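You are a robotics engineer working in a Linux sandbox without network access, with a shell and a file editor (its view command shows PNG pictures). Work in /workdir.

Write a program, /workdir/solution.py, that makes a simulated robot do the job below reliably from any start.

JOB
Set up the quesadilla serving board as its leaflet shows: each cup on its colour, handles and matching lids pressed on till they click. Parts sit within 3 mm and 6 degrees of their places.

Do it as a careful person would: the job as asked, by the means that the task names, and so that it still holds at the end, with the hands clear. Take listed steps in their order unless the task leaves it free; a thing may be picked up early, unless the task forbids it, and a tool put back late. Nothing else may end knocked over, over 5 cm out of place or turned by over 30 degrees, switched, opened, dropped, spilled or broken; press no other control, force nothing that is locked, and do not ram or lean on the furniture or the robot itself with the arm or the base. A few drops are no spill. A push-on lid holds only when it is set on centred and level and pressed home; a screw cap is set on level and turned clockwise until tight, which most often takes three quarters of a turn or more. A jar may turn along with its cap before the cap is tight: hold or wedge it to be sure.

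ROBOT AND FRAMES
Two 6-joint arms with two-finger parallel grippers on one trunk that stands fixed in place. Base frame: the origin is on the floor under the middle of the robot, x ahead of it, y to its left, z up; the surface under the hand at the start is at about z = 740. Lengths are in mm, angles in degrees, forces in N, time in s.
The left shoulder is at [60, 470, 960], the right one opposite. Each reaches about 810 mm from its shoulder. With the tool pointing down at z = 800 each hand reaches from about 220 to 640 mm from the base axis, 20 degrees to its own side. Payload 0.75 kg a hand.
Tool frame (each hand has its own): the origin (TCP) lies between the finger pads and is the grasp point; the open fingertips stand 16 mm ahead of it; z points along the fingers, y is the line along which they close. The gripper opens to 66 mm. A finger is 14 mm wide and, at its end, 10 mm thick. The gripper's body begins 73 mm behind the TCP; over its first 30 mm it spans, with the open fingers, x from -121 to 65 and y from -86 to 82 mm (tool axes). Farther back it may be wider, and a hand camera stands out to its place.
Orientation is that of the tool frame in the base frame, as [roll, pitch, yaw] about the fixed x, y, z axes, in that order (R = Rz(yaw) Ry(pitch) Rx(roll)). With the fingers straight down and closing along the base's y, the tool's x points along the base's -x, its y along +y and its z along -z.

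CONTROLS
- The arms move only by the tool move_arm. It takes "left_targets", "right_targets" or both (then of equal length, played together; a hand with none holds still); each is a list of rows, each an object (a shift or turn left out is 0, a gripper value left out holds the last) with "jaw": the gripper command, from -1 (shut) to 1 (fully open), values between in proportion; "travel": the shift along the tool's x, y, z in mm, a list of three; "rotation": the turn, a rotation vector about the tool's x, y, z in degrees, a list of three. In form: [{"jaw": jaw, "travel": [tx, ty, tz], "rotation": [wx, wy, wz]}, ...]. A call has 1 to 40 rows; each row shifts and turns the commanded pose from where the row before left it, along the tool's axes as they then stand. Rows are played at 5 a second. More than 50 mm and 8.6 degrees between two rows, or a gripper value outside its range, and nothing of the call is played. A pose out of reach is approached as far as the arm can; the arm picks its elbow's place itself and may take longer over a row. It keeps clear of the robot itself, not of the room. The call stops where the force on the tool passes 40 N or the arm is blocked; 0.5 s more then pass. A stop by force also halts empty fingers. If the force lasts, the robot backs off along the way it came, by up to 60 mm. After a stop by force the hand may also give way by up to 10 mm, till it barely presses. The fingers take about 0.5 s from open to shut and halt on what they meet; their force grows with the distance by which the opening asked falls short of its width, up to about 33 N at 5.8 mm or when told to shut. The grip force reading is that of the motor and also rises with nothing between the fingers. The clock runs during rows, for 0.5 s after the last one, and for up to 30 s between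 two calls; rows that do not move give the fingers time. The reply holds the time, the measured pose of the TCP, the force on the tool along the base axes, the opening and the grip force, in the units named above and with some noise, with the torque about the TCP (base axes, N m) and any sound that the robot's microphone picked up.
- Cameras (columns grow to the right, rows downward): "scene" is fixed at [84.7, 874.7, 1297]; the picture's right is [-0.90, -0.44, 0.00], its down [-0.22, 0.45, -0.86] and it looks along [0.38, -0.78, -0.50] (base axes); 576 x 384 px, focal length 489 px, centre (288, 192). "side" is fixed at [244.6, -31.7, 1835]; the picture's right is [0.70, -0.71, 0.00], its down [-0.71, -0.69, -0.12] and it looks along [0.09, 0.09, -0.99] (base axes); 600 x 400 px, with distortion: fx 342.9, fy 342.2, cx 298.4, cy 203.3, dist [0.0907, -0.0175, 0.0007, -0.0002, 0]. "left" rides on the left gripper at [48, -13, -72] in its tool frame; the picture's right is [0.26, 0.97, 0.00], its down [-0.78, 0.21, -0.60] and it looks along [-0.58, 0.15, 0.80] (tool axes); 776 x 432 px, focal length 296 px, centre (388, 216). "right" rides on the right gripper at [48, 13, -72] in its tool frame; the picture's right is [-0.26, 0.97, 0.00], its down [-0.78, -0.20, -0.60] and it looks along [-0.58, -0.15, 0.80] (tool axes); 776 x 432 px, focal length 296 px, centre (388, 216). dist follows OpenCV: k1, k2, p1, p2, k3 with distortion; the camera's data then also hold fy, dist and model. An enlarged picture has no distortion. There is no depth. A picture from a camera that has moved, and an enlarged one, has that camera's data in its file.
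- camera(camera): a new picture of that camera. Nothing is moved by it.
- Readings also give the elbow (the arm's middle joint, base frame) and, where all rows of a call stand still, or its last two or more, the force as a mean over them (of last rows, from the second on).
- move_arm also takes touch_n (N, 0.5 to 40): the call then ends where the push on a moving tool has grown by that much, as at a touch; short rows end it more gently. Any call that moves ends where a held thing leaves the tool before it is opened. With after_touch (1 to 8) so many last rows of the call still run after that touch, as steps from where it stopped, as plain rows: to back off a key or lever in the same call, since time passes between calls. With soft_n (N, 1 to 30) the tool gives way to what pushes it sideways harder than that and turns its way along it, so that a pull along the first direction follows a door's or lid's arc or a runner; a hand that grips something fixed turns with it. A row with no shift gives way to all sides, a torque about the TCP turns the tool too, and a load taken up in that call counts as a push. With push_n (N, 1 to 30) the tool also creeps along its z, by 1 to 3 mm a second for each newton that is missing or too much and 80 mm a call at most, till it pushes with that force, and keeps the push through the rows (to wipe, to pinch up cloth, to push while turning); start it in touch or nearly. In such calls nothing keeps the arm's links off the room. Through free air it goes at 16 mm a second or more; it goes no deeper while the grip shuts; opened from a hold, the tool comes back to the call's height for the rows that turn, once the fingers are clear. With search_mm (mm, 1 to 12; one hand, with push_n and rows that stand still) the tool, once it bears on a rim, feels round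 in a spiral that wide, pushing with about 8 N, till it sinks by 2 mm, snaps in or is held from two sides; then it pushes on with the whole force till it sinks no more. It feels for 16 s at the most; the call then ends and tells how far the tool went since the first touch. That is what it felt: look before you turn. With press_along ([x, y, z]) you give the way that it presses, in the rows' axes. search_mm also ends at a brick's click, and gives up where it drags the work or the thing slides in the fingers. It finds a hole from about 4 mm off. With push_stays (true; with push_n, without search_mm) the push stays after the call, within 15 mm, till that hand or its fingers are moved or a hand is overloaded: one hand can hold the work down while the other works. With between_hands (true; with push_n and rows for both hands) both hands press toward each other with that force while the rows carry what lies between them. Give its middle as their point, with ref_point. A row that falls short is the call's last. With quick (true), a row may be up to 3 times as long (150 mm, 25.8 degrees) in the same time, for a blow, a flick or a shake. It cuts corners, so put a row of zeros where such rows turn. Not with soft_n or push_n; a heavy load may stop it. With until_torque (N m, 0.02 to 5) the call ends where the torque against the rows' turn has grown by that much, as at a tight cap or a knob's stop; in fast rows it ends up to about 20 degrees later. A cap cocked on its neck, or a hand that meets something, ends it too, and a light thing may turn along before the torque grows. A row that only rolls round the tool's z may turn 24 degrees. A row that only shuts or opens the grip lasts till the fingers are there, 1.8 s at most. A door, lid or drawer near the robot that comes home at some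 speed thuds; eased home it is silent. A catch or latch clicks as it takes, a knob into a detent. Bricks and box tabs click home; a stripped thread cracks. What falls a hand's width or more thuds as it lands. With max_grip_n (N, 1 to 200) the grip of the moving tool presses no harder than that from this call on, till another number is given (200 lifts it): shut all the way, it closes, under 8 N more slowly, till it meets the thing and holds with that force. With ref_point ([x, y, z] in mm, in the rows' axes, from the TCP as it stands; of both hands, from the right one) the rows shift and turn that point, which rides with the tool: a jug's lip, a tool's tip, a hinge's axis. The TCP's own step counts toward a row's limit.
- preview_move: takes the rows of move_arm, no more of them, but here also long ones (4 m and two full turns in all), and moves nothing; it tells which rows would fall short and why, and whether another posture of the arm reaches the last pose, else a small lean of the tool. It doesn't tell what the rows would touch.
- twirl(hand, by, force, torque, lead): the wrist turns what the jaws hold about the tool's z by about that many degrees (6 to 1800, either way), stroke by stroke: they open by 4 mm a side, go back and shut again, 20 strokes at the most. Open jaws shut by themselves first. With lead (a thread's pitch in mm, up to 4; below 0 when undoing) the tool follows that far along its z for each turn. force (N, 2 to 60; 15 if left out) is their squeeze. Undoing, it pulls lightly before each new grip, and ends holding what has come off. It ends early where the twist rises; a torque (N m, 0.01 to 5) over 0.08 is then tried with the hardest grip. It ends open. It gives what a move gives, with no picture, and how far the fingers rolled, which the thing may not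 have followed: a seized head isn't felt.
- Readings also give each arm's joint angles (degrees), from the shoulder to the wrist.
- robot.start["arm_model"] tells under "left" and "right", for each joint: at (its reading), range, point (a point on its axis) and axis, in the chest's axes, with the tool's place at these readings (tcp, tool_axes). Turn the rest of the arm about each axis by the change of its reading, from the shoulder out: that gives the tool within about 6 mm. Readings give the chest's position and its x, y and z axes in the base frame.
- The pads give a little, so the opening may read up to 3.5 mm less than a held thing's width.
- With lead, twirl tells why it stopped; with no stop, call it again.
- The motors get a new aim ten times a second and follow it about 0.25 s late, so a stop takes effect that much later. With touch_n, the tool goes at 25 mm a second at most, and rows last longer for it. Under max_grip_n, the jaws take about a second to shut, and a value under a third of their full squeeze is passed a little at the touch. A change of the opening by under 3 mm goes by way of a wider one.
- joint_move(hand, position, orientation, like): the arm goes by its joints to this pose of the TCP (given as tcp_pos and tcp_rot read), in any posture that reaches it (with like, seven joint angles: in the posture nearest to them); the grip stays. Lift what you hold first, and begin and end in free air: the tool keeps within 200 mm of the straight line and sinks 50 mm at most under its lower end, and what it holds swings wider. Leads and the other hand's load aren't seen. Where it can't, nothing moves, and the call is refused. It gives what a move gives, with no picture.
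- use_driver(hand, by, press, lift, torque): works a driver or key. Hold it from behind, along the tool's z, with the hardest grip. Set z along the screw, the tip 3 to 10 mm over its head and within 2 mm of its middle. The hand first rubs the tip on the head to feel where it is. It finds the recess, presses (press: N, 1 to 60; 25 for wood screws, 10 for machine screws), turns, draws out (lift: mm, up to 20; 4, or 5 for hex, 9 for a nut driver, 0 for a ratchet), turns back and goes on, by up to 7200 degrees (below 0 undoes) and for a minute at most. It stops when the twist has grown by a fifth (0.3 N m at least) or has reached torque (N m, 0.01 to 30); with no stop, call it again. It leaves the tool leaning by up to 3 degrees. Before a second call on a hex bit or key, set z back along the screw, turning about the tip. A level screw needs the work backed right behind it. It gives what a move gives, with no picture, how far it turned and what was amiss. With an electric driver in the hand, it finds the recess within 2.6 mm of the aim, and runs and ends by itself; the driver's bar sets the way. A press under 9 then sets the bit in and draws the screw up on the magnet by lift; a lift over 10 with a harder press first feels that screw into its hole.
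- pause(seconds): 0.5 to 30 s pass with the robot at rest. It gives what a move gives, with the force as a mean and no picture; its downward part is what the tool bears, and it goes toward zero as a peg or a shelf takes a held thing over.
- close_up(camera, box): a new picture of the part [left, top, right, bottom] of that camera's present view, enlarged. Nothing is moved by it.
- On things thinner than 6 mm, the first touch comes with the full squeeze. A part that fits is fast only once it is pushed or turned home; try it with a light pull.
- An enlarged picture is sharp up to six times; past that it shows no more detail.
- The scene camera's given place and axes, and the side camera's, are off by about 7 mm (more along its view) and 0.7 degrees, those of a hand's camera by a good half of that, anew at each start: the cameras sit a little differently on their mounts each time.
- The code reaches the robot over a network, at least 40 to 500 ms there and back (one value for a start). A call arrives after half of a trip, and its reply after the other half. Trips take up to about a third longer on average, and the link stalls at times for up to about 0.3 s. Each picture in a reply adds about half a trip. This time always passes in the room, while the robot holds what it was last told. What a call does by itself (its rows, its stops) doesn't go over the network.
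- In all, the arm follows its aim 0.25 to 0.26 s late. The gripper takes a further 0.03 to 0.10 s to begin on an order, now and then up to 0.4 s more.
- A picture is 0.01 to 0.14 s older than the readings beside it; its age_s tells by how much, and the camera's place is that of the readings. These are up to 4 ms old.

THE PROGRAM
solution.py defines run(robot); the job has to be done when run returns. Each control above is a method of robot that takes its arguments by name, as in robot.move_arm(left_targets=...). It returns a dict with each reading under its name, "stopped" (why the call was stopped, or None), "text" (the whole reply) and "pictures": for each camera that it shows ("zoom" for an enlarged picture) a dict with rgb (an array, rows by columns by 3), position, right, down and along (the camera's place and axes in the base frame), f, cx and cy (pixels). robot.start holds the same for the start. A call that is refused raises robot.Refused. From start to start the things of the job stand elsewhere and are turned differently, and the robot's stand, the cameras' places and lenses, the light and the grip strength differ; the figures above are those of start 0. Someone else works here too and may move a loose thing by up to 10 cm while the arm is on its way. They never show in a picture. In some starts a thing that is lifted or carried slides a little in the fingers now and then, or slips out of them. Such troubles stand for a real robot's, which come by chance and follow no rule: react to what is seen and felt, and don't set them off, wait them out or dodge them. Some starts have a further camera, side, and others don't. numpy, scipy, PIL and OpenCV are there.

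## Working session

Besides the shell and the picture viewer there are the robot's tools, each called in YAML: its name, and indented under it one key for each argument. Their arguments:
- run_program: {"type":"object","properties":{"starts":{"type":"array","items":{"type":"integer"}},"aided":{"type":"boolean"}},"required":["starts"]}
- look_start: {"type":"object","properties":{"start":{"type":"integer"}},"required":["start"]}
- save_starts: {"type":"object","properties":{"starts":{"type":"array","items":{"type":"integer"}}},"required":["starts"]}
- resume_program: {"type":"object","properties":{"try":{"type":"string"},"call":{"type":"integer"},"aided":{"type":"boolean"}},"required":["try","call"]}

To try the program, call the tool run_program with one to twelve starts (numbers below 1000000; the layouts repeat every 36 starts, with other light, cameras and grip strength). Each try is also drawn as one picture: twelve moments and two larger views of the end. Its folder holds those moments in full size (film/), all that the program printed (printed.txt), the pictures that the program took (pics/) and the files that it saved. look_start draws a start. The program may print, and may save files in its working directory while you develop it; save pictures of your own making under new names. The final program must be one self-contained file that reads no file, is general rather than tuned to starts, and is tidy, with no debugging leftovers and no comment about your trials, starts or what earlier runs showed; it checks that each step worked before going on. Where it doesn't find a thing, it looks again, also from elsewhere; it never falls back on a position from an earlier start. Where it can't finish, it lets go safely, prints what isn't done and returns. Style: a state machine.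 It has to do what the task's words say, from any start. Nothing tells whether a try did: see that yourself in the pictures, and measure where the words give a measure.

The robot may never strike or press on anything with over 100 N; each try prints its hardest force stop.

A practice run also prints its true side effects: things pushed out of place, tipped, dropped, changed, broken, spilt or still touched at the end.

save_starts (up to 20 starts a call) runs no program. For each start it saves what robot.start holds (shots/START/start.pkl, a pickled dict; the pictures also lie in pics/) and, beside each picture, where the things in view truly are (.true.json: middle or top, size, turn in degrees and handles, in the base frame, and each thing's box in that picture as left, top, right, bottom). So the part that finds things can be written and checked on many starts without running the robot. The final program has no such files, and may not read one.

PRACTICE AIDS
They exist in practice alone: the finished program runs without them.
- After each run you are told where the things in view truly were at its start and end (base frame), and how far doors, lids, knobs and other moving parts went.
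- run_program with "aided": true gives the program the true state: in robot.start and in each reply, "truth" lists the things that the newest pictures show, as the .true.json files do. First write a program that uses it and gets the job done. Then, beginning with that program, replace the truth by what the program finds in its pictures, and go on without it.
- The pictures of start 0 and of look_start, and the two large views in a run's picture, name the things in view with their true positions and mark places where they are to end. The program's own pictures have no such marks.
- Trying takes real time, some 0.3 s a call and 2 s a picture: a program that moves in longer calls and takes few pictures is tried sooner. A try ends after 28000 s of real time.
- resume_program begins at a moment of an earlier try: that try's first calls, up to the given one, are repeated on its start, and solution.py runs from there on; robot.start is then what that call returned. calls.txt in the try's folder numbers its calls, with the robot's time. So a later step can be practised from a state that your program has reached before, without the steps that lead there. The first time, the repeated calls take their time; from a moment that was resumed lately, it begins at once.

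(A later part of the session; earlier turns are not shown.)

```bash
cd /workdir/dev; cat p4_arm.py p5_plan.py
```

```text
# ---------------------------------------------------------------- moving an arm

LIMITS = np.array([[-100, -110, 18.5, -150, 12, -170], [100, -13, 160, 150, 120, 170]], float)
WIDE_OPEN = 66.0
CLEAR_Z = 848.0


class Trouble(Exception):
    """A step did not go as it should."""


def within_limits(q, slack=0.0):
    return bool((q > LIMITS[0] - slack).all() and (q < LIMITS[1] + slack).all())


def can_reach(hand, T):
    return norm(wrist(hand, T)) < REACH and within_limits(inverse(hand, T))


def drawn_in(hand, T, spare=0.0):
    """The pose, drawn level toward the shoulder as far as is needed to reach it."""
    w = wrist(hand, T)
    room = np.sqrt(max((REACH - spare) ** 2 - w[2] ** 2, 1.0))
    return shift(*(w[:2] * min(0.0, room / norm(w[:2]) - 1))) @ T


def heading(hand, point):
    way = np.asarray(point, float) - SHOULDER[hand]
    return np.arctan2(way[1], way[0]) / RAD


def parked(hand):
    point = (340, 500 * SIDE[hand], 1030)
    return flat(*point, heading(hand, point)) @ pose(DOWN)


def peering(hand, point, distance, yaw=0.0, lean=0.0):
    """A pose from which the hand's camera sees a point, clear of the fingers. The line of sight is turned
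    by yaw from the arm's heading and leans by lean, and also outward as far as the arm needs."""
    sight = turn(2, yaw) @ turn(1, -lean) @ pose(DOWN) @ shift(z=-distance) @ turn(1, 14) @ shift(*-nominal_mount(hand)[:3, 3])
    for outward in range(0, 60, 3):
        T = flat(*point, heading(hand, point)) @ turn(1, -outward) @ sight
        if can_reach(hand, T):
            return T
    return None


def line(A, B, step, twist=0.0):
    """Poses from after A up to B. The twist is the part of the turn that is made about the upright."""
    rest = rotvec(inv(A) @ turn(2, -twist) @ B)
    count = int(max(1, np.ceil(max(norm(B[:3, 3] - A[:3, 3]) / step, (abs(twist) + norm(rest)) / (0.2 * step)))))
    return [pose(turn(2, twist * t)[:3, :3] @ A[:3, :3] @ rot(rest * t), A[:3, 3] + t * (B[:3, 3] - A[:3, 3]))
            for t in np.arange(1, count + 1) / count]


def swing(hand, A, B, step):
    """A way from A to B that keeps a held part upright, or else one on which all joints turn evenly."""
    qa, qb = inverse(hand, A), inverse(hand, B)
    near = (qb[0] - qa[0]) - (qb[5] - qa[5])
    D = B[:3, :3] @ A[:3, :3].T
    twist = np.arctan2(D[1, 0] - D[0, 1], D[0, 0] + D[1, 1]) / RAD
    twist += 360 * round((near - twist) / 360)
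    way = [drawn_in(hand, T, -4.0) for T in line(A, B, step, twist)]
    joints = np.array([qa] + [inverse(hand, T) for T in way])
    if within_limits(joints, 3.5) and np.abs(np.diff(joints, axis=0)).max() < 30:
        return way
    return [forward(hand, q) for q in np.linspace(qa, qb, len(way) + 2)[1:]]


class Arm:
    """One arm. Poses given to it are true ones. Its joints stick, so each is commanded ahead of where it
    is to come to rest, by a lead that depends on the way it moves; a trim takes up the rest."""

    LEADS = np.array([[-0.15, 0.0, -0.7, -0.15, -0.25, -0.2], [0.15, -0.35, -0.05, 0.2, 0.25, 0.2]])
    SLACK = np.array([0.08, 0.5, 0.25, 0.15, 0.15, 0.15])
    EASY = np.array([0, -0.9, -0.5, 0, 0, 0])
    located = True

    def __init__(self, robot, hand):
        self.robot, self.hand, self.calibration = robot, hand, Calibration(hand)
        self.rising, self.lifting_lead = np.ones(6, bool), -2.3
        self.bias, self.load, self.sounds = np.zeros(3), None, []
        self.take(robot.start)
        self.lose_command()

    def take(self, reply):
        self.reply, self.opening = reply, reply[self.hand + "_opening"]
        turned = Rotation.from_euler("xyz", reply[self.hand + "_tcp_rot"], degrees=True).as_matrix()
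        self.reading = pose(turned, reply[self.hand + "_tcp_pos"] + self.bias)
        self.hear(reply)

    def hear(self, reply):
        heard = " ".join(re.findall("^heard.*", reply["text"], re.MULTILINE))
        self.sounds += [(sound, self.reading) for sound in re.findall("snap|click|pop", heard)]

    def clicked(self):
        """Whether the last sound was that of something going home."""
        return bool(self.sounds) and self.sounds[-1][0] != "pop"

    def lose_command(self, lag=0.0):
        """A push or a stop of either arm sets the commanded pose anew, to about the measured one."""
        self.command = forward(self.hand, inverse(self.hand, self.reading) + lag)
        self.trim, self.anchored = np.zeros(3), False

    @property
    def tool(self):
        return self.calibration.true(self.reading)

    T = tool

    def look(self):
        reply = self.robot.camera(camera=self.hand)
        self.picture = reply["pictures"][self.hand]
        self.hear(reply)
        view = self.calibration.view(self.picture, fingers(round(self.opening)))
        self.bias = self.bias + np.clip(0.2 * (view.reading - self.reading)[:3, 3], -0.05, 0.05)
        self.reading = view.reading
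        return view

    def play(self, rows, **options):
        """Plays rows; returns why they were cut short, if they were."""
        for first in range(0, len(rows), 40):
            self.take(self.robot.move_arm(**{self.hand + "_targets": rows[first:first + 40]}, **options))
            stopped = self.reply["stopped"] or ("out of reach" if "out of reach" in self.reply["text"] else None)
            if stopped or "push_n" in options:
                self.lose_command(self.EASY * bool(self.reply["stopped"]))
                return stopped
        return None

    def rows_to(self, command):
        rows = []
        for T in line(self.command, command, 42.0):
            step, self.command = offset(self.command, T), T
            rows.append({"travel": step[:3].tolist(), "rotation": step[3:].tolist()})
        return rows

    def follow(self, poses, rest=1, jaws=None, learn=True, **options):
        """Moves through the poses, one in each row."""
        q, rows = inverse(self.hand, self.reading), []
        first = q[1]
        for T in poses:
            aim = self.calibration.reading(T)
            target = inverse(self.hand, aim)
            self.rising = np.where(np.abs(target - q) > self.SLACK, target > q, self.rising)
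            q = np.where((target > q) == self.rising, target, q)
            lead = np.where(self.rising, self.LEADS[1], self.LEADS[0])
            lever = norm(wrist(self.hand, aim)[:2]) / 500
            lead[1] += 0.0 if self.rising[1] else self.lifting_lead * lever
            rows += self.rows_to(shift(*self.trim) @ forward(self.hand, target + lead))
        if jaws is not None:
            rows[0]["jaw"] = jaw_value(jaws)
        stopped = self.play(rows + [{}] * rest, **options)
        if stopped or norm((aim - self.reading)[:3, 3]) > 35:
            raise Trouble(f"the {self.hand} arm did not get there: {stopped or 'it is held back'}")
        reached = inverse(self.hand, self.reading)
        if learn and not self.rising[1]:
            self.lifting_lead += 0.4 * np.clip(target[1] - reached[1], -1, 1) * (reached[1] < first - 0.5)
            learn, reached[1] = reached[1] > first - 2, target[1]
        if learn:
            self.trim = np.clip(self.trim + 0.6 * (aim - forward(self.hand, reached))[:3, 3], -12, 12)

    def move(self, T, step, **options):
        self.follow(line(self.tool, T, step), **options)

    def settle(self, T, within):
        """Comes down to a pose, and corrects itself till it is that near to it, without rising again."""
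        for _ in range(4):
            self.move(T, 2.5)
            too_high = (self.tool - T)[2, 3]
            if apart(self.tool, T) < within and too_high < within + 0.7 or self.clicked():
                break
            T = shift(z=min(0.0, too_high - 0.3)) @ T

    def lift(self, height):
        """Goes straight up, gently at first."""
        A = self.tool
        self.move(shift(z=8) @ A, 3, learn=False)
        self.trim[:2] += 0.7 * np.clip((A - self.tool)[:2, 3], -5, 5)
        self.follow(line(shift(z=8) @ A, shift(z=18) @ A, 5) + line(shift(z=18) @ A, shift(z=height) @ A, 10), learn=self.anchored)

    def press(self, force, **options):
        """Pushes straight down; tells whether a click was heard."""
        self.play([{}] * (3 if options else 8), push_n=force, press_along=(-UP @ self.tool[:3, :3]).tolist(), **options)
        return self.clicked()

    def holds(self, kind):
        return max(kind.width - 4, 1.0) < self.opening < kind.width + 2.5

    def travel(self, T, jaws=None):
        """Goes to a pose, over all that stands on the table."""
        points = np.vstack([FINGER_WEDGE] + [solid.corners for solid in HAND_BODY]
                           + ([apply(self.load.local, self.load.kind.shape.corners)] if self.load else []))

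        def raised(P):
            return drawn_in(self.hand, shift(z=max(0.0, CLEAR_Z - apply(P, points)[:, 2].min())) @ P, -4.0)

        A, step = self.tool, 30.0 if self.load else 40.0
        up, over = raised(A), raised(T)
        if not self.anchored:
            self.follow(line(A, up, step), learn=False)
            self.anchor()
            A = up = self.tool
        across = [raised(P) for P in swing(self.hand, up, over, step)]
        self.follow(line(A, up, step) + across + [over] + line(over, T, 0.7 * step), rest=2, jaws=jaws)

    def anchor(self):
        """Makes the commanded pose known again."""
        self.command = drawn_in(self.hand, self.command, 3.0)
        angles = Rotation.from_matrix(self.command[:3, :3]).as_euler("xyz", degrees=True)
        self.take(self.robot.joint_move(hand=self.hand, position=self.command[:3, 3].tolist(), orientation=angles.tolist(),
                                        like=list(self.reply[self.hand + "_joint angles"])))
        self.trim, self.anchored = np.zeros(3), True

    def set_jaws(self, opening, squeeze=200.0):
        """Opens or shuts the jaws, with the joints eased first, so that the hand doesn't spring."""
        ease = self.rows_to(forward(self.hand, inverse(self.hand, self.reading) + self.EASY))
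        self.play(ease + [{"jaw": jaw_value(opening)}, {}], max_grip_n=squeeze)


def jaw_value(opening):
    return float(np.clip(2 * opening / WIDE_OPEN - 1, -1, 1))


# ---------------------------------------------------------------- planning grips

class Room:
    """The things as obstacles for the hand."""

    def __init__(self, things):
        self.cloud = np.vstack([apply(thing.T, thing.kind.shape.skin) for thing in things])
        self.slabs = [(thing.kind.shape.solids[0], inv(thing.T)) for thing in things if thing.kind in (BOARD, RACK)]

    def gap(self, solids, points, corners):
        gaps = [solid.depth(points).min(initial=99.0) for solid in solids] + [corners[:, 2].min() - TABLE_Z]
        return min(gaps + [slab_.depth(apply(back, corners)).min() for slab_, back in self.slabs])

    def crowding(self, T, opening):
        """A cost for how near the fingers and the hand's body come to things."""
        points = apply(inv(T), self.cloud[np.linalg.norm(self.cloud - T[:3, 3], axis=1) < 190])
        mirrored = np.c_[points[:, 0], np.abs(points[:, 1]) - opening / 2, points[:, 2]]
        finger = self.gap(FINGER, mirrored[np.abs(points[:, 0]) < 45], apply(T, fingers(round(opening)).corners))
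        corners = apply(T, np.vstack([solid.corners for solid in HAND_BODY]))
        body = self.gap(HAND_BODY, points[points[:, 2] < -45], corners)
        if finger < 0.5 or body < 3:
            return np.inf
        at_leaflet = (corners[:, 0] - 0.3 * (corners[:, 2] - TABLE_Z)).max() - 700
        return (6 * ramp(finger, 6, 0) ** 2 + 6 * ramp(body, 16, 2) ** 2 + 8 * ramp(at_leaflet, 0, 50) ** 2
                + 3 * ramp(corners[:, 2].min(), 785, 755))


Grip = collections.namedtuple("Grip", "cost pose opening")
Carry = collections.namedtuple("Carry", "cost hand grip held")
NO_GRIP, NO_CARRY = Grip(np.inf, None, None), Carry(np.inf, None, None, None)
PADS = shift(*FINGERTIP - (0, 0, 7))


def grip_on(kind, lean, twist=0.0):
    """A way to grip a part, with the tool's pose in the part's frame. The tool leans about the line along
    which the jaws close. If it is also twisted about the upright, the closing jaws turn the part that much."""
    G = flat(0, 0, kind.grip_z, twist) @ turn(1, -lean) @ pose(DOWN) @ inv(PADS)
    return Grip(2.0 * bool(twist) + (twist / 18) ** 2, G, kind.width + kind.spare + 0.6 * abs(twist))


def letting_go(kind, held):
    return Grip(0.0, held, kind.width + 0.6 * kind.spare)


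def looking(T, near):
    """Where the tool halts to look at what it is to grip at pose T."""
    up, back = (14, 18) if near else (20, 50)
    return shift(z=up) @ T @ shift(z=-back)


def strain(hand, T):
    """A cost for how near to its limits the arm comes at a pose and while lifting from it."""
    if not (can_reach(hand, T) and can_reach(hand, shift(z=45) @ T)
            and within_limits(inverse(hand, drawn_in(hand, shift(z=105) @ T)), 3.0)):
        return np.inf
    q = inverse(hand, T)
    return 3 * ramp(norm(wrist(hand, T)), 540, REACH) ** 2 + (q[5] / 150) ** 4 + (q[3] / 110) ** 4 + ramp(q[4], 40, 12)


def stance(room, hand, kind, T, grips, leaving):
    """The cheapest of the grips on a part that is at a pose; the part's symmetry adds more of them."""
    options = [Grip(cost + strain(hand, T @ turn(2, yaw) @ G), turn(2, yaw) @ G, opening)
               for cost, G, opening in grips for yaw in kind.turns]
    best = NO_GRIP
    for cost, G, opening in sorted(options, key=lambda option: option.cost):
        if cost >= best.cost:
            break
        cost += room.crowding(T @ G, opening)
        if cost < best.cost and not leaving:
            cost += 0.5 * sum(room.crowding(looking(T @ G, near), WIDE_OPEN) for near in (True, False))
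        if cost < best.cost:
            best = Grip(cost, G, opening)
    return best


def plan_carry(room, kind, source, target, twists=(0,), limit=np.inf):
    """The cheapest way for one hand to take a part from one pose to another."""
    best = NO_CARRY
    for lean in sorted(range(0 if kind.round else -56, 57, 8), key=abs):
        base, held = (lean / 25) ** 2, grip_on(kind, lean).pose
        for hand in HANDS:
            if base < min(best.cost, limit):
                cost = base + stance(room, hand, kind, target, [letting_go(kind, held)], True).cost
                if cost < min(best.cost, limit):
                    grip = stance(room, hand, kind, source, [grip_on(kind, lean, twist) for twist in twists], False)
                    if cost + grip.cost < min(best.cost, limit):
                        best = Carry(cost + grip.cost, hand, grip, held)
    return best


def twists_of(world, part):
    """How far a part can be turned where it stands."""
    if part.carrier or part.kind.round:
        return (0,)
    return [0] + [twist for twist in (12, -12, 24, -24, 36, -36, 48, -48) if world.is_free(part, part.T @ turn(2, twist))]


def plan_move(world, parts, goal, stops):
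    """Which of the parts to take, how, and where to: to the goal, or first to a stop from which it can be passed on."""
    best, cost, kind = (None, None, None), np.inf, goal.kind
    rooms = {part: Room(world.things(part)) for part in parts}
    for part in parts:
        carry = plan_carry(rooms[part], kind, part.T, goal.T, twists_of(world, part), cost)
        if carry.cost < cost:
            best, cost = (part, carry, goal), carry.cost
    for part in (part for part in parts if part.carrier is not world.board or cost == np.inf):
        for stop in stops if cost > 9 else ():
            onward = plan_carry(rooms[part], kind, stop.T, goal.T, limit=cost - 5)
            if onward.hand:
                carry = plan_carry(rooms[part], kind, part.T, stop.T, twists_of(world, part), cost - 5 - onward.cost)
                if carry.hand:
                    best, cost = (part, carry, stop), carry.cost + onward.cost + 5
    return best
```

```bash
cd /workdir/dev; cat p6_world.py
```

```text
# ---------------------------------------------------------------- what is known of the table

def upright(T, z):
    return flat(T[0, 3], T[1, 3], z, yaw_of(T))


class World:
    """The board, the rack and the parts, as far as they have been found."""

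    def __init__(self):
        self.board, self.rack = Thing(BOARD), Thing(RACK)
        self.parts = [Thing(kind, local, self.rack) for kind, local in RACK_SEATS]
        self.parts += [Thing(kind) for step in LEAFLET_STEPS for kind, _ in step if kind.colour]
        self.board_yaw, self.mistaken = 0.0, []

    def things(self, *left_out):
        return [thing for thing in [self.board, self.rack] + self.parts if thing.located and thing not in left_out]

    def missing(self):
        return [thing for thing in [self.board, self.rack] + self.parts if thing.local is None]

    def riders(self, thing):
        return [part for part in self.parts if part.carrier is thing]

    def shape(self, thing):
        """A thing's shape, together with all that stands in it."""
        return Group([(thing.kind.shape, np.eye(4))] + [(part.kind.shape, part.local) for part in self.riders(thing)])

    def blockers(self, thing, T):
        return [(other.kind.shape, other.T) for other in self.things(thing, *self.riders(thing)) if apart(other.T, T) < 260]

    def fit(self, views, thing, T, sigma):
        return track(views, self.shape(thing), T, sigma, self.blockers(thing, T))

    def fit_standing(self, view, thing, T, shifted, turned):
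        """Fits a thing that stands on the table, allowing for what the calibration leaves."""
        T = upright(T, BOARD_Z if thing is self.board else TABLE_Z + 2 * (thing.kind is QUESADILLA))
        own = np.diag([shifted, shifted, 2.0 * (thing.kind is QUESADILLA), 0, 0, 0 if thing.kind.round else turned])
        spread = np.hstack([own, about(view.tool, T, [0, 0, 1.0, 0.2, 0.2, 0])])
        return self.fit([view], thing, T, spread[:, spread.any(0)])

    def candidates(self, views, plan, thing):
        if thing is self.board:
            outline = BOARD.shape.marks[BOARD.shape.marks[:, 12] == 0.5]
            yaws = self.board_yaw + np.arange(-45, 46, 3)
            return [(1.0, T) for view in views for _, T in sweep_board(view, plan, yaws, outline)]
        wanted = sum(other.kind is thing.kind for other in self.parts)
        return sweep_colour(views, plan, thing.kind, 4 * wanted + 5) if thing.kind.colour else []

    def spot(self, views, plan, thing):
        """The likeliest poses of a thing in the views, each with its merit, best first."""
        found = []
        for score, T in self.candidates(views, plan, thing):
            near = best_views(views, self.shape(thing), T, 2) if score > 0.15 and self.is_free(thing, T) else []
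            fits = [self.fit_standing(view, thing, T, 5, 5) for view in near]
            fits = [fit for fit in fits if fit.seen > 15]
            if fits:
                agreed = len(fits) == 2 and apart(fits[0].T, fits[1].T) < 8
                merit = np.mean([fit.support for fit in fits]) * min(1.0, 0.5 + score) * (1.0 if agreed else 0.8)
                doubted = any(kind is thing.kind and apart(place, T) < 25 for kind, place in self.mistaken)
                found.append((merit - 0.15 * doubted, fits[0].T))
        return sorted(found, key=lambda item: -item[0])

    def find(self, views, plan, enough):
        """Looks for all missing things in the views. Returns places that are worth a closer look."""
        hints, spotted = [], {}
        for thing in self.missing():
            if thing.kind not in spotted:
                spotted[thing.kind] = self.spot(views, plan, thing)
            free = [(merit, T) for merit, T in spotted[thing.kind] if self.is_free(thing, T)]
            if free and free[0][0] > enough:
                thing.put(free[0][1])
            else:
                hints += [T[:3, 3] for merit, T in free[:2] if merit > 0.28]
        return hints

    def is_free(self, thing, T, *left_out):
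        """Whether a thing at this pose would keep clear of the known ones."""
        corners = thing.kind.shape.corners
        core = apply(T, np.vstack([scale * corners + (1 - scale) * corners.mean(0) for scale in (0.2, 0.6)]))
        return not any(solid.depth(apply(inv(other.T), core)).min() < 0
                       for other in self.things(thing, *self.riders(thing), *left_out) for solid in other.kind.shape.solids)
```

```bash
cd /workdir/dev; cat p7_job.py
```

```text
# ---------------------------------------------------------------- the job

State = enum.Enum("State", "CALIBRATE SURVEY CHOOSE SEARCH APPROACH GRASP ALIGN INSERT RELEASE CHECK RECOVER INSPECT FINISH DONE")
TRIES, SETBACKS = 8, 60
FOUND = 0.45
# How far each sort of part may be off after it has been put down: shifts and turns along its own axes.
PLAY = {"handle": (0.8, 0.8, 0.5, 0, 0, 1), "divider": (0.8, 0.8, 1.5, 0, 0, 1.5), "cup": (2.5, 2.5, 3, 7, 7, 0),
        "lid": (1.5, 1.5, 0.5, 0, 0, 0), "spoon": (0.5, 0.5, 0.5, 2.5, 2.5, 2.5), "quesadilla": (3, 3, 0.5, 1, 0, 2.5)}
CALIBRATION_SIGHTS = ((230, -50, 5), (220, 0, 35), (200, 100, 15), (210, 45, 28), (190, 10, 12))
SURVEY_SIGHTS = ((620, 70, 0), (640, 270, 0), (480, 290, 0), (330, 270, 0), (430, 250, 90))


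class Job:
    """The state machine. Each state is a method that returns the next state."""

    def __init__(self, robot):
        self.robot, self.world = robot, World()
        self.arms = {hand: Arm(robot, hand) for hand in HANDS}
        self.arm = self.arms["right"]
        self.seats = [Seat(kind, local, self.world.board, kind.depth, n)
                      for n, step in enumerate(LEAFLET_STEPS) for kind, local in step]
        self.pictures, self.hints, self.unchecked, self.loosened = [], [], [], set()
        self.goal = self.seat = self.origin = self.part = self.carry = self.aim = None
        self.calibrated = self.touched = False
        self.setbacks = self.inspections = 0

    def run(self):
        state = State.CALIBRATE
        while state is not State.DONE:
            try:
                state = self.step(state)
            except (Trouble, self.robot.Refused) as trouble:
                print(f"{state.name}: {trouble}")
                self.setbacks += 1
                state = State.DONE if state is State.FINISH else State.RECOVER if self.setbacks < SETBACKS else State.FINISH

    def step(self, state):
        return getattr(self, state.name.lower())()

    # ---- looking

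    def use(self, hand):
        """Makes room for one arm by parking the other."""
        if self.arm.hand != hand:
            self.arm.travel(parked(self.arm.hand))
            self.arms[hand].take({**self.arm.reply, "text": ""})
            self.arm = self.arms[hand]
            self.arm.lose_command()
        return self.arm

    def peer(self, point, distance, yaw=0.0, lean=0.0):
        """A view of a point from the hand in use, if it can reach a place for that."""
        arm = self.arm
        T = peering(arm.hand, point, distance, yaw, lean)
        if T is None:
            return None
        arm.travel(T, None if arm.load else WIDE_OPEN)
        view = arm.look()
        view.blockers += [(arm.load.kind.shape, arm.load.T)] if arm.load else []
        return view

    def lose(self, thing):
        """Gives up what is known of a thing's place, and looks there first."""
        self.hints.insert(0, thing.T[:3, 3])
        if thing is self.world.board:
            self.world.board_yaw = yaw_of(thing.T)
        thing.carrier = thing.local = None

    def refit(self, thing, view, shifted, turned):
        """Corrects the pose of a thing on the table by a view, or finds that it has gone."""
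        fit = self.world.fit_standing(view, thing, thing.T, shifted, turned)
        if fit.support < FOUND:
            self.world.mistaken.append((thing.kind, thing.T))
            self.lose(thing)
            raise Trouble(f"the {thing.kind.title} is not where it was")
        thing.put(fit.T)

    def refit_load(self, view):
        """Finds how the held part sits between the fingers now."""
        part, fits = self.arm.load, []
        for slide in (1.0, 5.0):
            spread = about(view.tool @ PADS, part.T, [slide, 0.4, slide, 1.0, 1.4 * slide, 0.8])
            spread[5] *= not part.kind.round
            fits.append(self.world.fit([view], part, part.T, spread))
        fit = fits[fits[1].support > fits[0].support + 0.08]
        if fit.support > 0.35:
            part.put(fit.T, self.arm)

    # ---- finding the things

    def calibrate(self):
        """Finds the board and, by views of it from many sides, where each hand truly is."""
        self.pictures, sightings, board = [], [], None
        for hand in HANDS:
            arm, side = self.use(hand), SIDE[hand]
            first = (400, (40, 160, -80)[self.setbacks % 3], BOARD_Z) if board is None else board[:3, 3]
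            for yaw in (45, -20, 90):
                if self.peer(first, 320, yaw * side, 14) and arm.calibration.fit_mount(arm.picture, round(arm.opening)):
                    break
            view = arm.calibration.view(arm.picture, fingers(round(arm.opening)))
            if board is None:
                board = sweep_board(view, Plan(200, 640, -340, 340, 3.0), np.arange(0, 360, 4), BOARD.shape.marks)[0][1]
            board = self.sight_board(view, board, sightings)
            for x, y, yaw in SURVEY_SIGHTS:
                point = (x, board[1, 3] + y * side - 40 * (side < 0), TABLE_Z)
                if self.peer(point, 300, yaw * side - heading(hand, point), 8 * (x > 600)):
                    self.pictures.append((arm, arm.picture))
        self.world.board.put(board)
        self.calibrated = True
        return State.SURVEY

    def sight_board(self, view, board, sightings):
        """Adds the sightings of the arm in use, beginning with the given view; returns the board's pose."""
        arm, count, misses = self.arm, 0, 0
        for sight in (None,) + CALIBRATION_SIGHTS:
            view = self.peer(board[:3, 3], sight[0], sight[1] * SIDE[arm.hand], sight[2]) if sight else view
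            if view:
                self.pictures.append((arm, arm.picture))
                spread = np.array([8, 8, 8, 2.5, 2.5, 2.5]) * (0.4 if count else 1)
                fit = track([view], BOARD.shape, board, about(view.tool, board, spread))
                if fit.support < 0.6:
                    misses += 1
                else:
                    sightings.append(Sighting(arm.calibration, view, fit))
                    board, misfit = calibrate([each.calibration for each in self.arms.values()], sightings, board)
                    count += 1
            if misses > 1 or count and misfit.max() > 3:
                raise Trouble("the views of the board do not agree")
        if count < 3:
            raise Trouble(f"the {arm.hand} hand sees too little of the board")
        return board

    def survey(self):
        """Finds the parts in the pictures taken so far."""
        views = [arm.calibration.view(picture, fingers(round(WIDE_OPEN))) for arm, picture in self.pictures]
        middle = self.world.board.T[1, 3]
        self.hints = self.world.find(views, Plan(220, 780, middle - 540, middle + 440, 3.0), 0.52)
        return State.CHOOSE

    def search(self):
        """Looks for the missing things at the next likely place."""
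        x, y = self.hints.pop(0)[:2]
        if not self.arm.load and y * SIDE[self.arm.hand] < (-110 if x < 520 else -30):
            self.use("left" if y > 0 else "right")
        views = [self.peer((x, y, TABLE_Z), 330, yaw, 10) for yaw in (-50, 50)]
        views = [view for view in views if view]
        if views:
            self.world.find(views, Plan(max(x - 260, 200), min(x + 260, 780), y - 260, y + 260, 3.0), 0.46)
        return State.CHOOSE

    def comb(self):
        """Plans a search of the whole table."""
        places = [np.array([x, y]) for x in (370, 600) for y in range(-540, 541, 180)]
        self.hints = sorted(places, key=lambda place: (place[1] * SIDE[self.arm.hand] < 0, abs(place[1])))

    # ---- deciding

    def choose(self):
        """Decides which part goes where next, and by which hand."""
        world = self.world
        if not world.missing():
            self.hints = []
        if self.hints:
            return State.SEARCH
        if self.arm.load:
            return self.go_on_with_load()
        self.note_pops()
        if self.unchecked and world.board.located:
            return State.CHECK
        due = [seat for seat in self.seats if not seat.part and seat.tries < TRIES and not self.lacks_cup(seat)]
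        if not due:
            return State.INSPECT
        due = [seat for seat in due if seat.step == due[0].step]
        seated = [seat.part for seat in self.seats]
        loose = [part for part in world.things(*seated) if any(part.kind is seat.kind for seat in due)]
        ready = [seat for seat in due if any(part.kind is seat.kind for part in loose)]
        if not ready or not world.board.located:
            for seat in due:
                seat.tries += TRIES // 2
            self.comb()
            return State.CHOOSE
        gaps = {seat: [apart(seat.T, part.T) for part in loose] for seat in ready}
        self.goal = goal = max(ready, key=lambda seat: (seat.tries > 0 and min(gaps[seat]) < 12, sum(gaps[seat])))
        loose = [part for part in loose if part.kind is goal.kind]
        loose = [part for part in loose if apart(part.T, goal.T) < 12] or loose
        self.part, self.carry, self.seat = plan_move(world, loose, goal, self.stops(goal))
        if self.part is None:
            raise Trouble(f"no way found to bring a {goal.kind.title} to its place")
        return State.APPROACH

    def note_pops(self):
        """A pop means that a pressed part near the hand may have come loose: it is to be pressed again."""
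        for place in [place for sound, place in self.arm.sounds if sound == "pop"]:
            for seat in self.seats:
                if seat.kind.clicks and seat.part and seat.part.located and apart(seat.T, place) < 100:
                    self.loosened.add(seat.part)
                    seat.part, seat.tries = None, seat.tries + 1
        self.arm.sounds = []

    def cup_under(self, seat):
        return next(other for other in self.seats if other.kind is CUPS[seat.kind.colour]).part

    def lacks_cup(self, seat):
        return seat.kind.name == "lid" and not self.cup_under(seat)

    def stops(self, goal):
        """Free places where a part can be put down on its way to the goal."""
        kind, board, rack = goal.kind, self.world.board, self.world.rack
        stops = [Seat(kind, local, rack, RACK.height - local[2, 3]) for other, local in RACK_SEATS if other is kind]
        if kind in (DIVIDER, SPOON, QUESADILLA):
            stops += [seat for seat in self.seats if seat.kind is kind and seat is not goal]
        if kind.colour:
            stops += [Seat(kind, flat(u, v, 0, yaw), board) for u, v in ((-85, -72), (-85, 72), (-40, -72), (-40, 72))
                      for yaw in ((0,) if kind is not HANDLE else (0, 30, -30))]
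        return [stop for stop in stops if stop.located and self.world.is_free(Thing(kind), stop.T, stop.carrier)]

    def delivery(self, seat):
        """The grip with which the held part can be brought to a seat."""
        part = self.arm.load
        grip = letting_go(part.kind, inv(part.local))
        return stance(Room(self.world.things(part)), self.arm.hand, part.kind, seat.T, [grip], True) if seat.located else NO_GRIP

    def go_on_with_load(self):
        """Goes on with the held part; if its place can't be reached, it is put down at a stop, or put back."""
        goal, found = self.goal, self.world.board.located
        if not found and goal.tries < TRIES:
            goal.tries += TRIES // 2
            self.comb()
            return State.CHOOSE
        for seat in ([self.seat] + self.stops(goal) if found and goal.tries < TRIES else []) + [self.origin]:
            grip = self.delivery(seat)
            if grip is not NO_GRIP and goal.tries < 2 * TRIES:
                goal.tries += seat is not self.seat
                self.seat, self.aim = seat, shift(seat.correction) @ grip.pose @ self.arm.load.local
                return State.ALIGN
        return State.FINISH

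    # ---- taking a part

    def approach(self):
        """Goes over the part, and makes sure of its pose from far and from near."""
        part, arm, grip = self.part, self.use(self.carry.hand), self.carry.grip.pose
        planned = part.T
        arm.travel(looking(part.T @ grip, False), WIDE_OPEN)
        for near in (False, True):
            if near:
                arm.move(looking(part.T @ grip, True), 14, rest=2)
            view = arm.look()
            self.refit(part.carrier or part, view, *((1.5, 1.2) if near else (5, 4)))
            if part.carrier is self.world.board:
                fit = self.world.fit([view], part, part.T, [2, 2, 0, 0, 0, 0 if part.kind.round else 2])
                part.put(fit.T, part.carrier)
            if apart(part.T, planned) > 12:
                return State.CHOOSE
        return State.GRASP

    def grasp(self):
        arm, part, grip = self.arm, self.part, self.carry.grip
        kind, T = part.kind, part.T @ grip.pose
        arm.move(shift(z=12) @ T @ shift(z=-8), 4, jaws=grip.opening, rest=2)
        arm.move(shift(z=5) @ T, 6)
        arm.settle(T, 1.8)
        slid = offset(grip.pose, inv(part.T) @ arm.tool)
        if norm(slid[:3]) > 5:
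            raise Trouble(f"the hand does not get to the {kind.title}")
        arm.set_jaws(0, kind.squeeze)
        if not arm.holds(kind):
            arm.play([{}] * 5)
        if not arm.holds(kind):
            self.lose(part)
            raise Trouble(f"the fingers missed the {kind.title}")
        sunk = part.carrier.kind.height - part.local[2, 3] if part.carrier else 0.0
        self.origin = Seat(kind, part.local, part.carrier, sunk * (sunk > 3))
        arm.load, part.carrier, part.local = part, arm, inv(nudge(self.carry.held, slid * (1, 0, 1, 0, 1, 0)))
        if part in self.loosened and apart(part.T, self.goal.T) < 5:
            arm.press(20)
            self.seat, self.aim = self.goal, inv(self.goal.T) @ self.origin.T
            return State.RELEASE
        self.loosened.discard(part)
        arm.lift(45)
        if not arm.holds(kind):
            raise Trouble(f"the {kind.title} has left the fingers")
        return State.CHOOSE

    # ---- placing it

    def target(self):
        """The pose that the part is to have."""
        T = self.seat.T @ self.aim
        if self.seat is self.goal and self.seat.kind.name == "lid":
            T[:2, 3] = self.cup_under(self.seat).T[:2, 3]
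        return T

    def above(self, height):
        """The tool's pose that holds the part so high over its place."""
        return shift(z=height) @ self.target() @ inv(self.arm.load.local)

    def height(self):
        return self.arm.load.T[2, 3] - self.target()[2, 3]

    def sight(self, shifted, turned):
        """Measures the held part and its place in one picture."""
        arm, world = self.arm, self.world
        if not arm.holds(arm.load.kind):
            raise Trouble(f"the {arm.load.kind.title} has left the fingers")
        view = arm.look()
        self.refit_load(view)
        if self.seat.carrier:
            self.refit(self.seat.carrier, view, shifted, turned)
        if self.seat is self.goal and self.seat.kind.name == "lid":
            cup = self.cup_under(self.seat)
            fit = world.fit([view], cup, cup.T, [0.7, 0.7, 0, 0, 0, 0])
            if fit.support > FOUND and fit.seen > 15:
                cup.put(fit.T, world.board)

    def align(self):
        """Carries the part over its place and brings it in line with it."""
        arm, depth = self.arm, self.seat.depth
        top = max(apply(thing.T, thing.kind.shape.corners)[:, 2].max() for thing in self.world.things(arm.load))
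        arm.travel(self.above(max(top + 8 - self.target()[2, 3], depth + 26)))
        self.sight(3, 2)
        arm.move(self.above(depth + 11), 8)
        self.sight(1, 0.6)
        arm.move(self.above(depth + 6), 3)
        return State.INSERT

    def insert(self):
        """Lowers the part into its place and, if it is of that sort, presses it home."""
        kind = self.seat.kind
        if self.seat is self.goal and kind.clicks:
            self.press_on()
        elif self.seat.depth and kind in (DIVIDER, SPOON):
            self.push_in()
        else:
            self.set_down()
        if not self.arm.clicked() and not (-9 < self.height() < 4 and apart(self.arm.load.T, self.target()) < 6):
            raise Trouble(f"the {kind.title} does not go down into its place")
        return State.RELEASE

    def enter(self):
        """Lowers the part till it is just in its seat, or rests lightly on the rim."""
        self.arm.settle(self.above(self.seat.depth + 3), 1.0)
        if not self.arm.clicked():
            self.arm.move(self.above(self.seat.depth - 3.5), 1.5, learn=False)

    def feel(self, force):
        return self.arm.press(force, search_mm=3 + min(self.goal.tries, 4) / 2)

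    def push_in(self):
        self.enter()
        self.arm.press(3)
        if self.height() > 4:
            self.feel(7)

    def press_on(self):
        arm = self.arm
        self.enter()
        clicked = arm.clicked() or self.feel(14)
        if not clicked and self.height() < 3 and apart(arm.load.T, self.target()) < 3:
            clicked = arm.press(22)
        if not clicked:
            raise Trouble(f"the {self.seat.kind.title} did not click")

    def set_down(self):
        arm, depth = self.arm, self.seat.depth
        if depth:
            arm.settle(self.above(depth + 3), 1.3)
        if depth > 20:
            arm.move(self.above(13), 4)
            self.sight(0.7, 0.4)
        arm.move(self.above(4), 2.5)
        arm.settle(self.above(1), 0.9)
        if self.height() > 3.5 and apart(arm.load.T, self.target()) < 3:
            arm.press(3)
        if self.height() > 3.5 and apart(arm.load.T, self.target()) < 3:
            self.feel(6)

    def release(self):
        arm, part, seat = self.arm, self.arm.load, self.seat
        arm.set_jaws(letting_go(part.kind, None).opening)
        part.put(self.target(), seat.carrier)
        self.loosened.discard(part)
        self.touched = True
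        arm.load, self.unchecked, T = None, [(part, seat)] if seat.carrier is self.world.board else [], arm.tool
        if seat is self.goal and part.kind.clicks:
            seat.part = part
        arm.lift(32)
        arm.move(looking(T, False), 15, jaws=WIDE_OPEN, rest=2, learn=False)
        return State.CHOOSE

    # ---- checking

    def check(self):
        """Looks whether parts of one sort have stayed where they were put."""
        kind = self.unchecked[0][0].kind
        checked = [(part, seat) for part, seat in self.unchecked if part.kind is kind]
        views = self.views_of([part for part, _ in checked])
        self.unchecked = [pair for pair in self.unchecked if pair not in checked]
        for part, seat in checked:
            seen = self.measure(views, part)
            if kind.clicks and seat.part:
                continue
            if seat.step is not None and (seat is self.goal or seat.part):
                seat.part = part if seen and self.is_in_place(part, seat) else None
                if not seat.part:
                    seat.tries += 1
                    seat.correction -= 0.7 * offset(seat.local, part.local)[0] * (kind is QUESADILLA)
            if not seen:
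                print(f"A {kind.title} has not stayed where it was put.")
                self.lose(part)
        return State.CHOOSE

    def views_of(self, parts):
        """Views of parts on the board, each brought in line with the board."""
        board, kind, views = self.world.board, parts[0].kind, []
        point = np.mean([apply(part.T, (0, 0, kind.height / 2)) for part in parts], 0)
        near = len(parts) == 1 and norm(self.arm.tool[:3, 3] - point) < 140
        if not near and point[1] * SIDE[self.arm.hand] < -120:
            self.use("left" if point[1] > 0 else "right")
        sights = [] if near and kind not in (SPOON, QUESADILLA) else [(190, 0)] if near else [(200, 0), (190, 25)]
        for sight in [None] * near + sights:
            view = self.peer(point, sight[0], -heading(self.arm.hand, point), sight[1]) if sight else self.arm.look()
            if view:
                self.refit(board, view, 2, 1)
                views.append((view, inv(board.T) @ view.frame))
        for view, frame in views:
            view.frame = board.T @ frame
        return [view for view, _ in views]

    def measure(self, views, part):
        """Corrects the pose of a part on the board; tells whether it was seen there."""
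        if not views:
            return True
        fit = self.world.fit(views, part, part.T, PLAY[part.kind.name])
        if fit.support > FOUND:
            part.put(fit.T, self.world.board)
        return fit.support > 0.35

    def is_in_place(self, part, seat):
        """Whether a part is within its bounds; one with much play has to be well within them at first."""
        kind = part.kind
        bound = 2.2 if kind in (SPOON, QUESADILLA) and seat.tries < 4 and not seat.part else 2.9
        points = [(0, 0, 0), (0, 0, kind.height / 2)]
        away = np.linalg.norm(apply(part.local, points) - apply(seat.local, points), axis=1).max()
        turned = min(norm(offset(seat.local @ turn(2, yaw), part.local)[3:]) for yaw in (0, 180))
        return away < bound + kind.round and (lean_of(part.local) if kind.round else turned) < 2 * bound

    def recover(self):
        """After a setback: gets the hand clear, and notes a part that it has lost."""
        arm, part = self.arm, self.arm.load
        if self.goal:
            self.goal.tries += 1
        arm.play([{}] * 2)
        if part and part.kind.clicks and arm.clicked():
            return State.RELEASE
        if part and not arm.holds(part.kind):
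            self.lose(part)
            arm.load = None
        if not arm.load and arm.opening < WIDE_OPEN - 8:
            arm.set_jaws(arm.opening + 8)
        arm.anchored = False
        if arm.tool[2, 3] < CLEAR_Z + 20:
            arm.lift(40)
        return State.CHOOSE if self.calibrated else State.CALIBRATE

    def inspect(self):
        """Has the parts that stand loosely looked at once more, since placing one may have moved another."""
        self.inspections += 1
        if self.touched and self.inspections < 5:
            self.unchecked = [(seat.part, seat) for seat in self.seats if seat.part and seat.kind in (SPOON, QUESADILLA)]
        self.touched = False
        return State.CHOOSE if self.unchecked and self.world.board.located else State.FINISH

    def finish(self):
        """Puts down what is still held, takes the hands away and tells what isn't done."""
        arm = self.arm
        for seat in self.seats:
            if not seat.part:
                print(f"Not done: a {seat.kind.title} is not in its place.")
        if arm.load:
            for _ in range(4):
                arm.press(3)
            arm.set_jaws(arm.opening + 12)
            arm.load = None
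            arm.lift(40)
        arm.travel(parked(arm.hand))
        return State.DONE


def run(robot):
    Job(robot).run()
```

```bash
cd /workdir; ls runs; ls runs/016_start15 | head -30; cat dev/x1.py; cat dev/lg.sh; tail -40 runs/016_start15/printed.txt | cut -c1-220
```

```text
002_start4
003_start4
004_start4
005_start14
005_start4
005_start6
006_start6
007_start4
008_start0
008_start13
008_start9
009_start13
009_start9
010_start9
011_start9
012_start9
013_start9
014_start0
015_start2
016_start15
calls.txt
dbg
film
film.png
log.txt
pics
printed.txt
rec.pkl
snaps.pkl
solution.py
import rec, devlog
def run(robot):
    robot=rec.Recorder(robot); say=devlog.hook(globals(),robot); J=Job(robot); J.run(); print(robot.n,'calls',round(robot.t))
#!/bin/bash
# lg.sh RUN [from to]: short log, or the full log between two call numbers
d=$(ls -d /workdir/runs/$1* /tmp/mock/$1 2>/dev/null|head -1)
if [ -z "$2" ]; then grep -e '=====' -e 'play push' -e '!!' -e 'RELEASE' -e heard -e 'out of reach' -e checked -e 'spot' $d/log.txt | sed -e 's/ | stopped in row . (.* hand)//' -e 's/play push_n=/P/' -e 's/ search_mm=/s/' -e 's/ grip [0-9.]*//' -e 's/the \(left\|right\) went:/went/' -e 's/  */ /g' | cut -c1-170
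else awk -v a=$2 -v b=$3 '$1>=a && $1<=b' $d/log.txt | sed 's/  */ /g' | cut -c1-220; fi
416 INSERT: the green lid did not click
431 INSERT: the green lid did not click
445 INSERT: the green lid did not click
448 RECOVER: the right arm did not get there: it is held back
451 RECOVER: the right arm did not get there: it is held back
463 INSERT: the right arm did not get there: out of reach
466 RECOVER: the right arm did not get there: out of reach
469 Not done: a green lid is not in its place.
469 Not done: a spoon is not in its place.
469 Not done: a spoon is not in its place.
469 Not done: a spoon is not in its place.
469 Not done: a quesadilla is not in its place.
469 Not done: a quesadilla is not in its place.
469 Not done: a quesadilla is not in its place.
469 Not done: a quesadilla is not in its place.
479 479 calls 821
```

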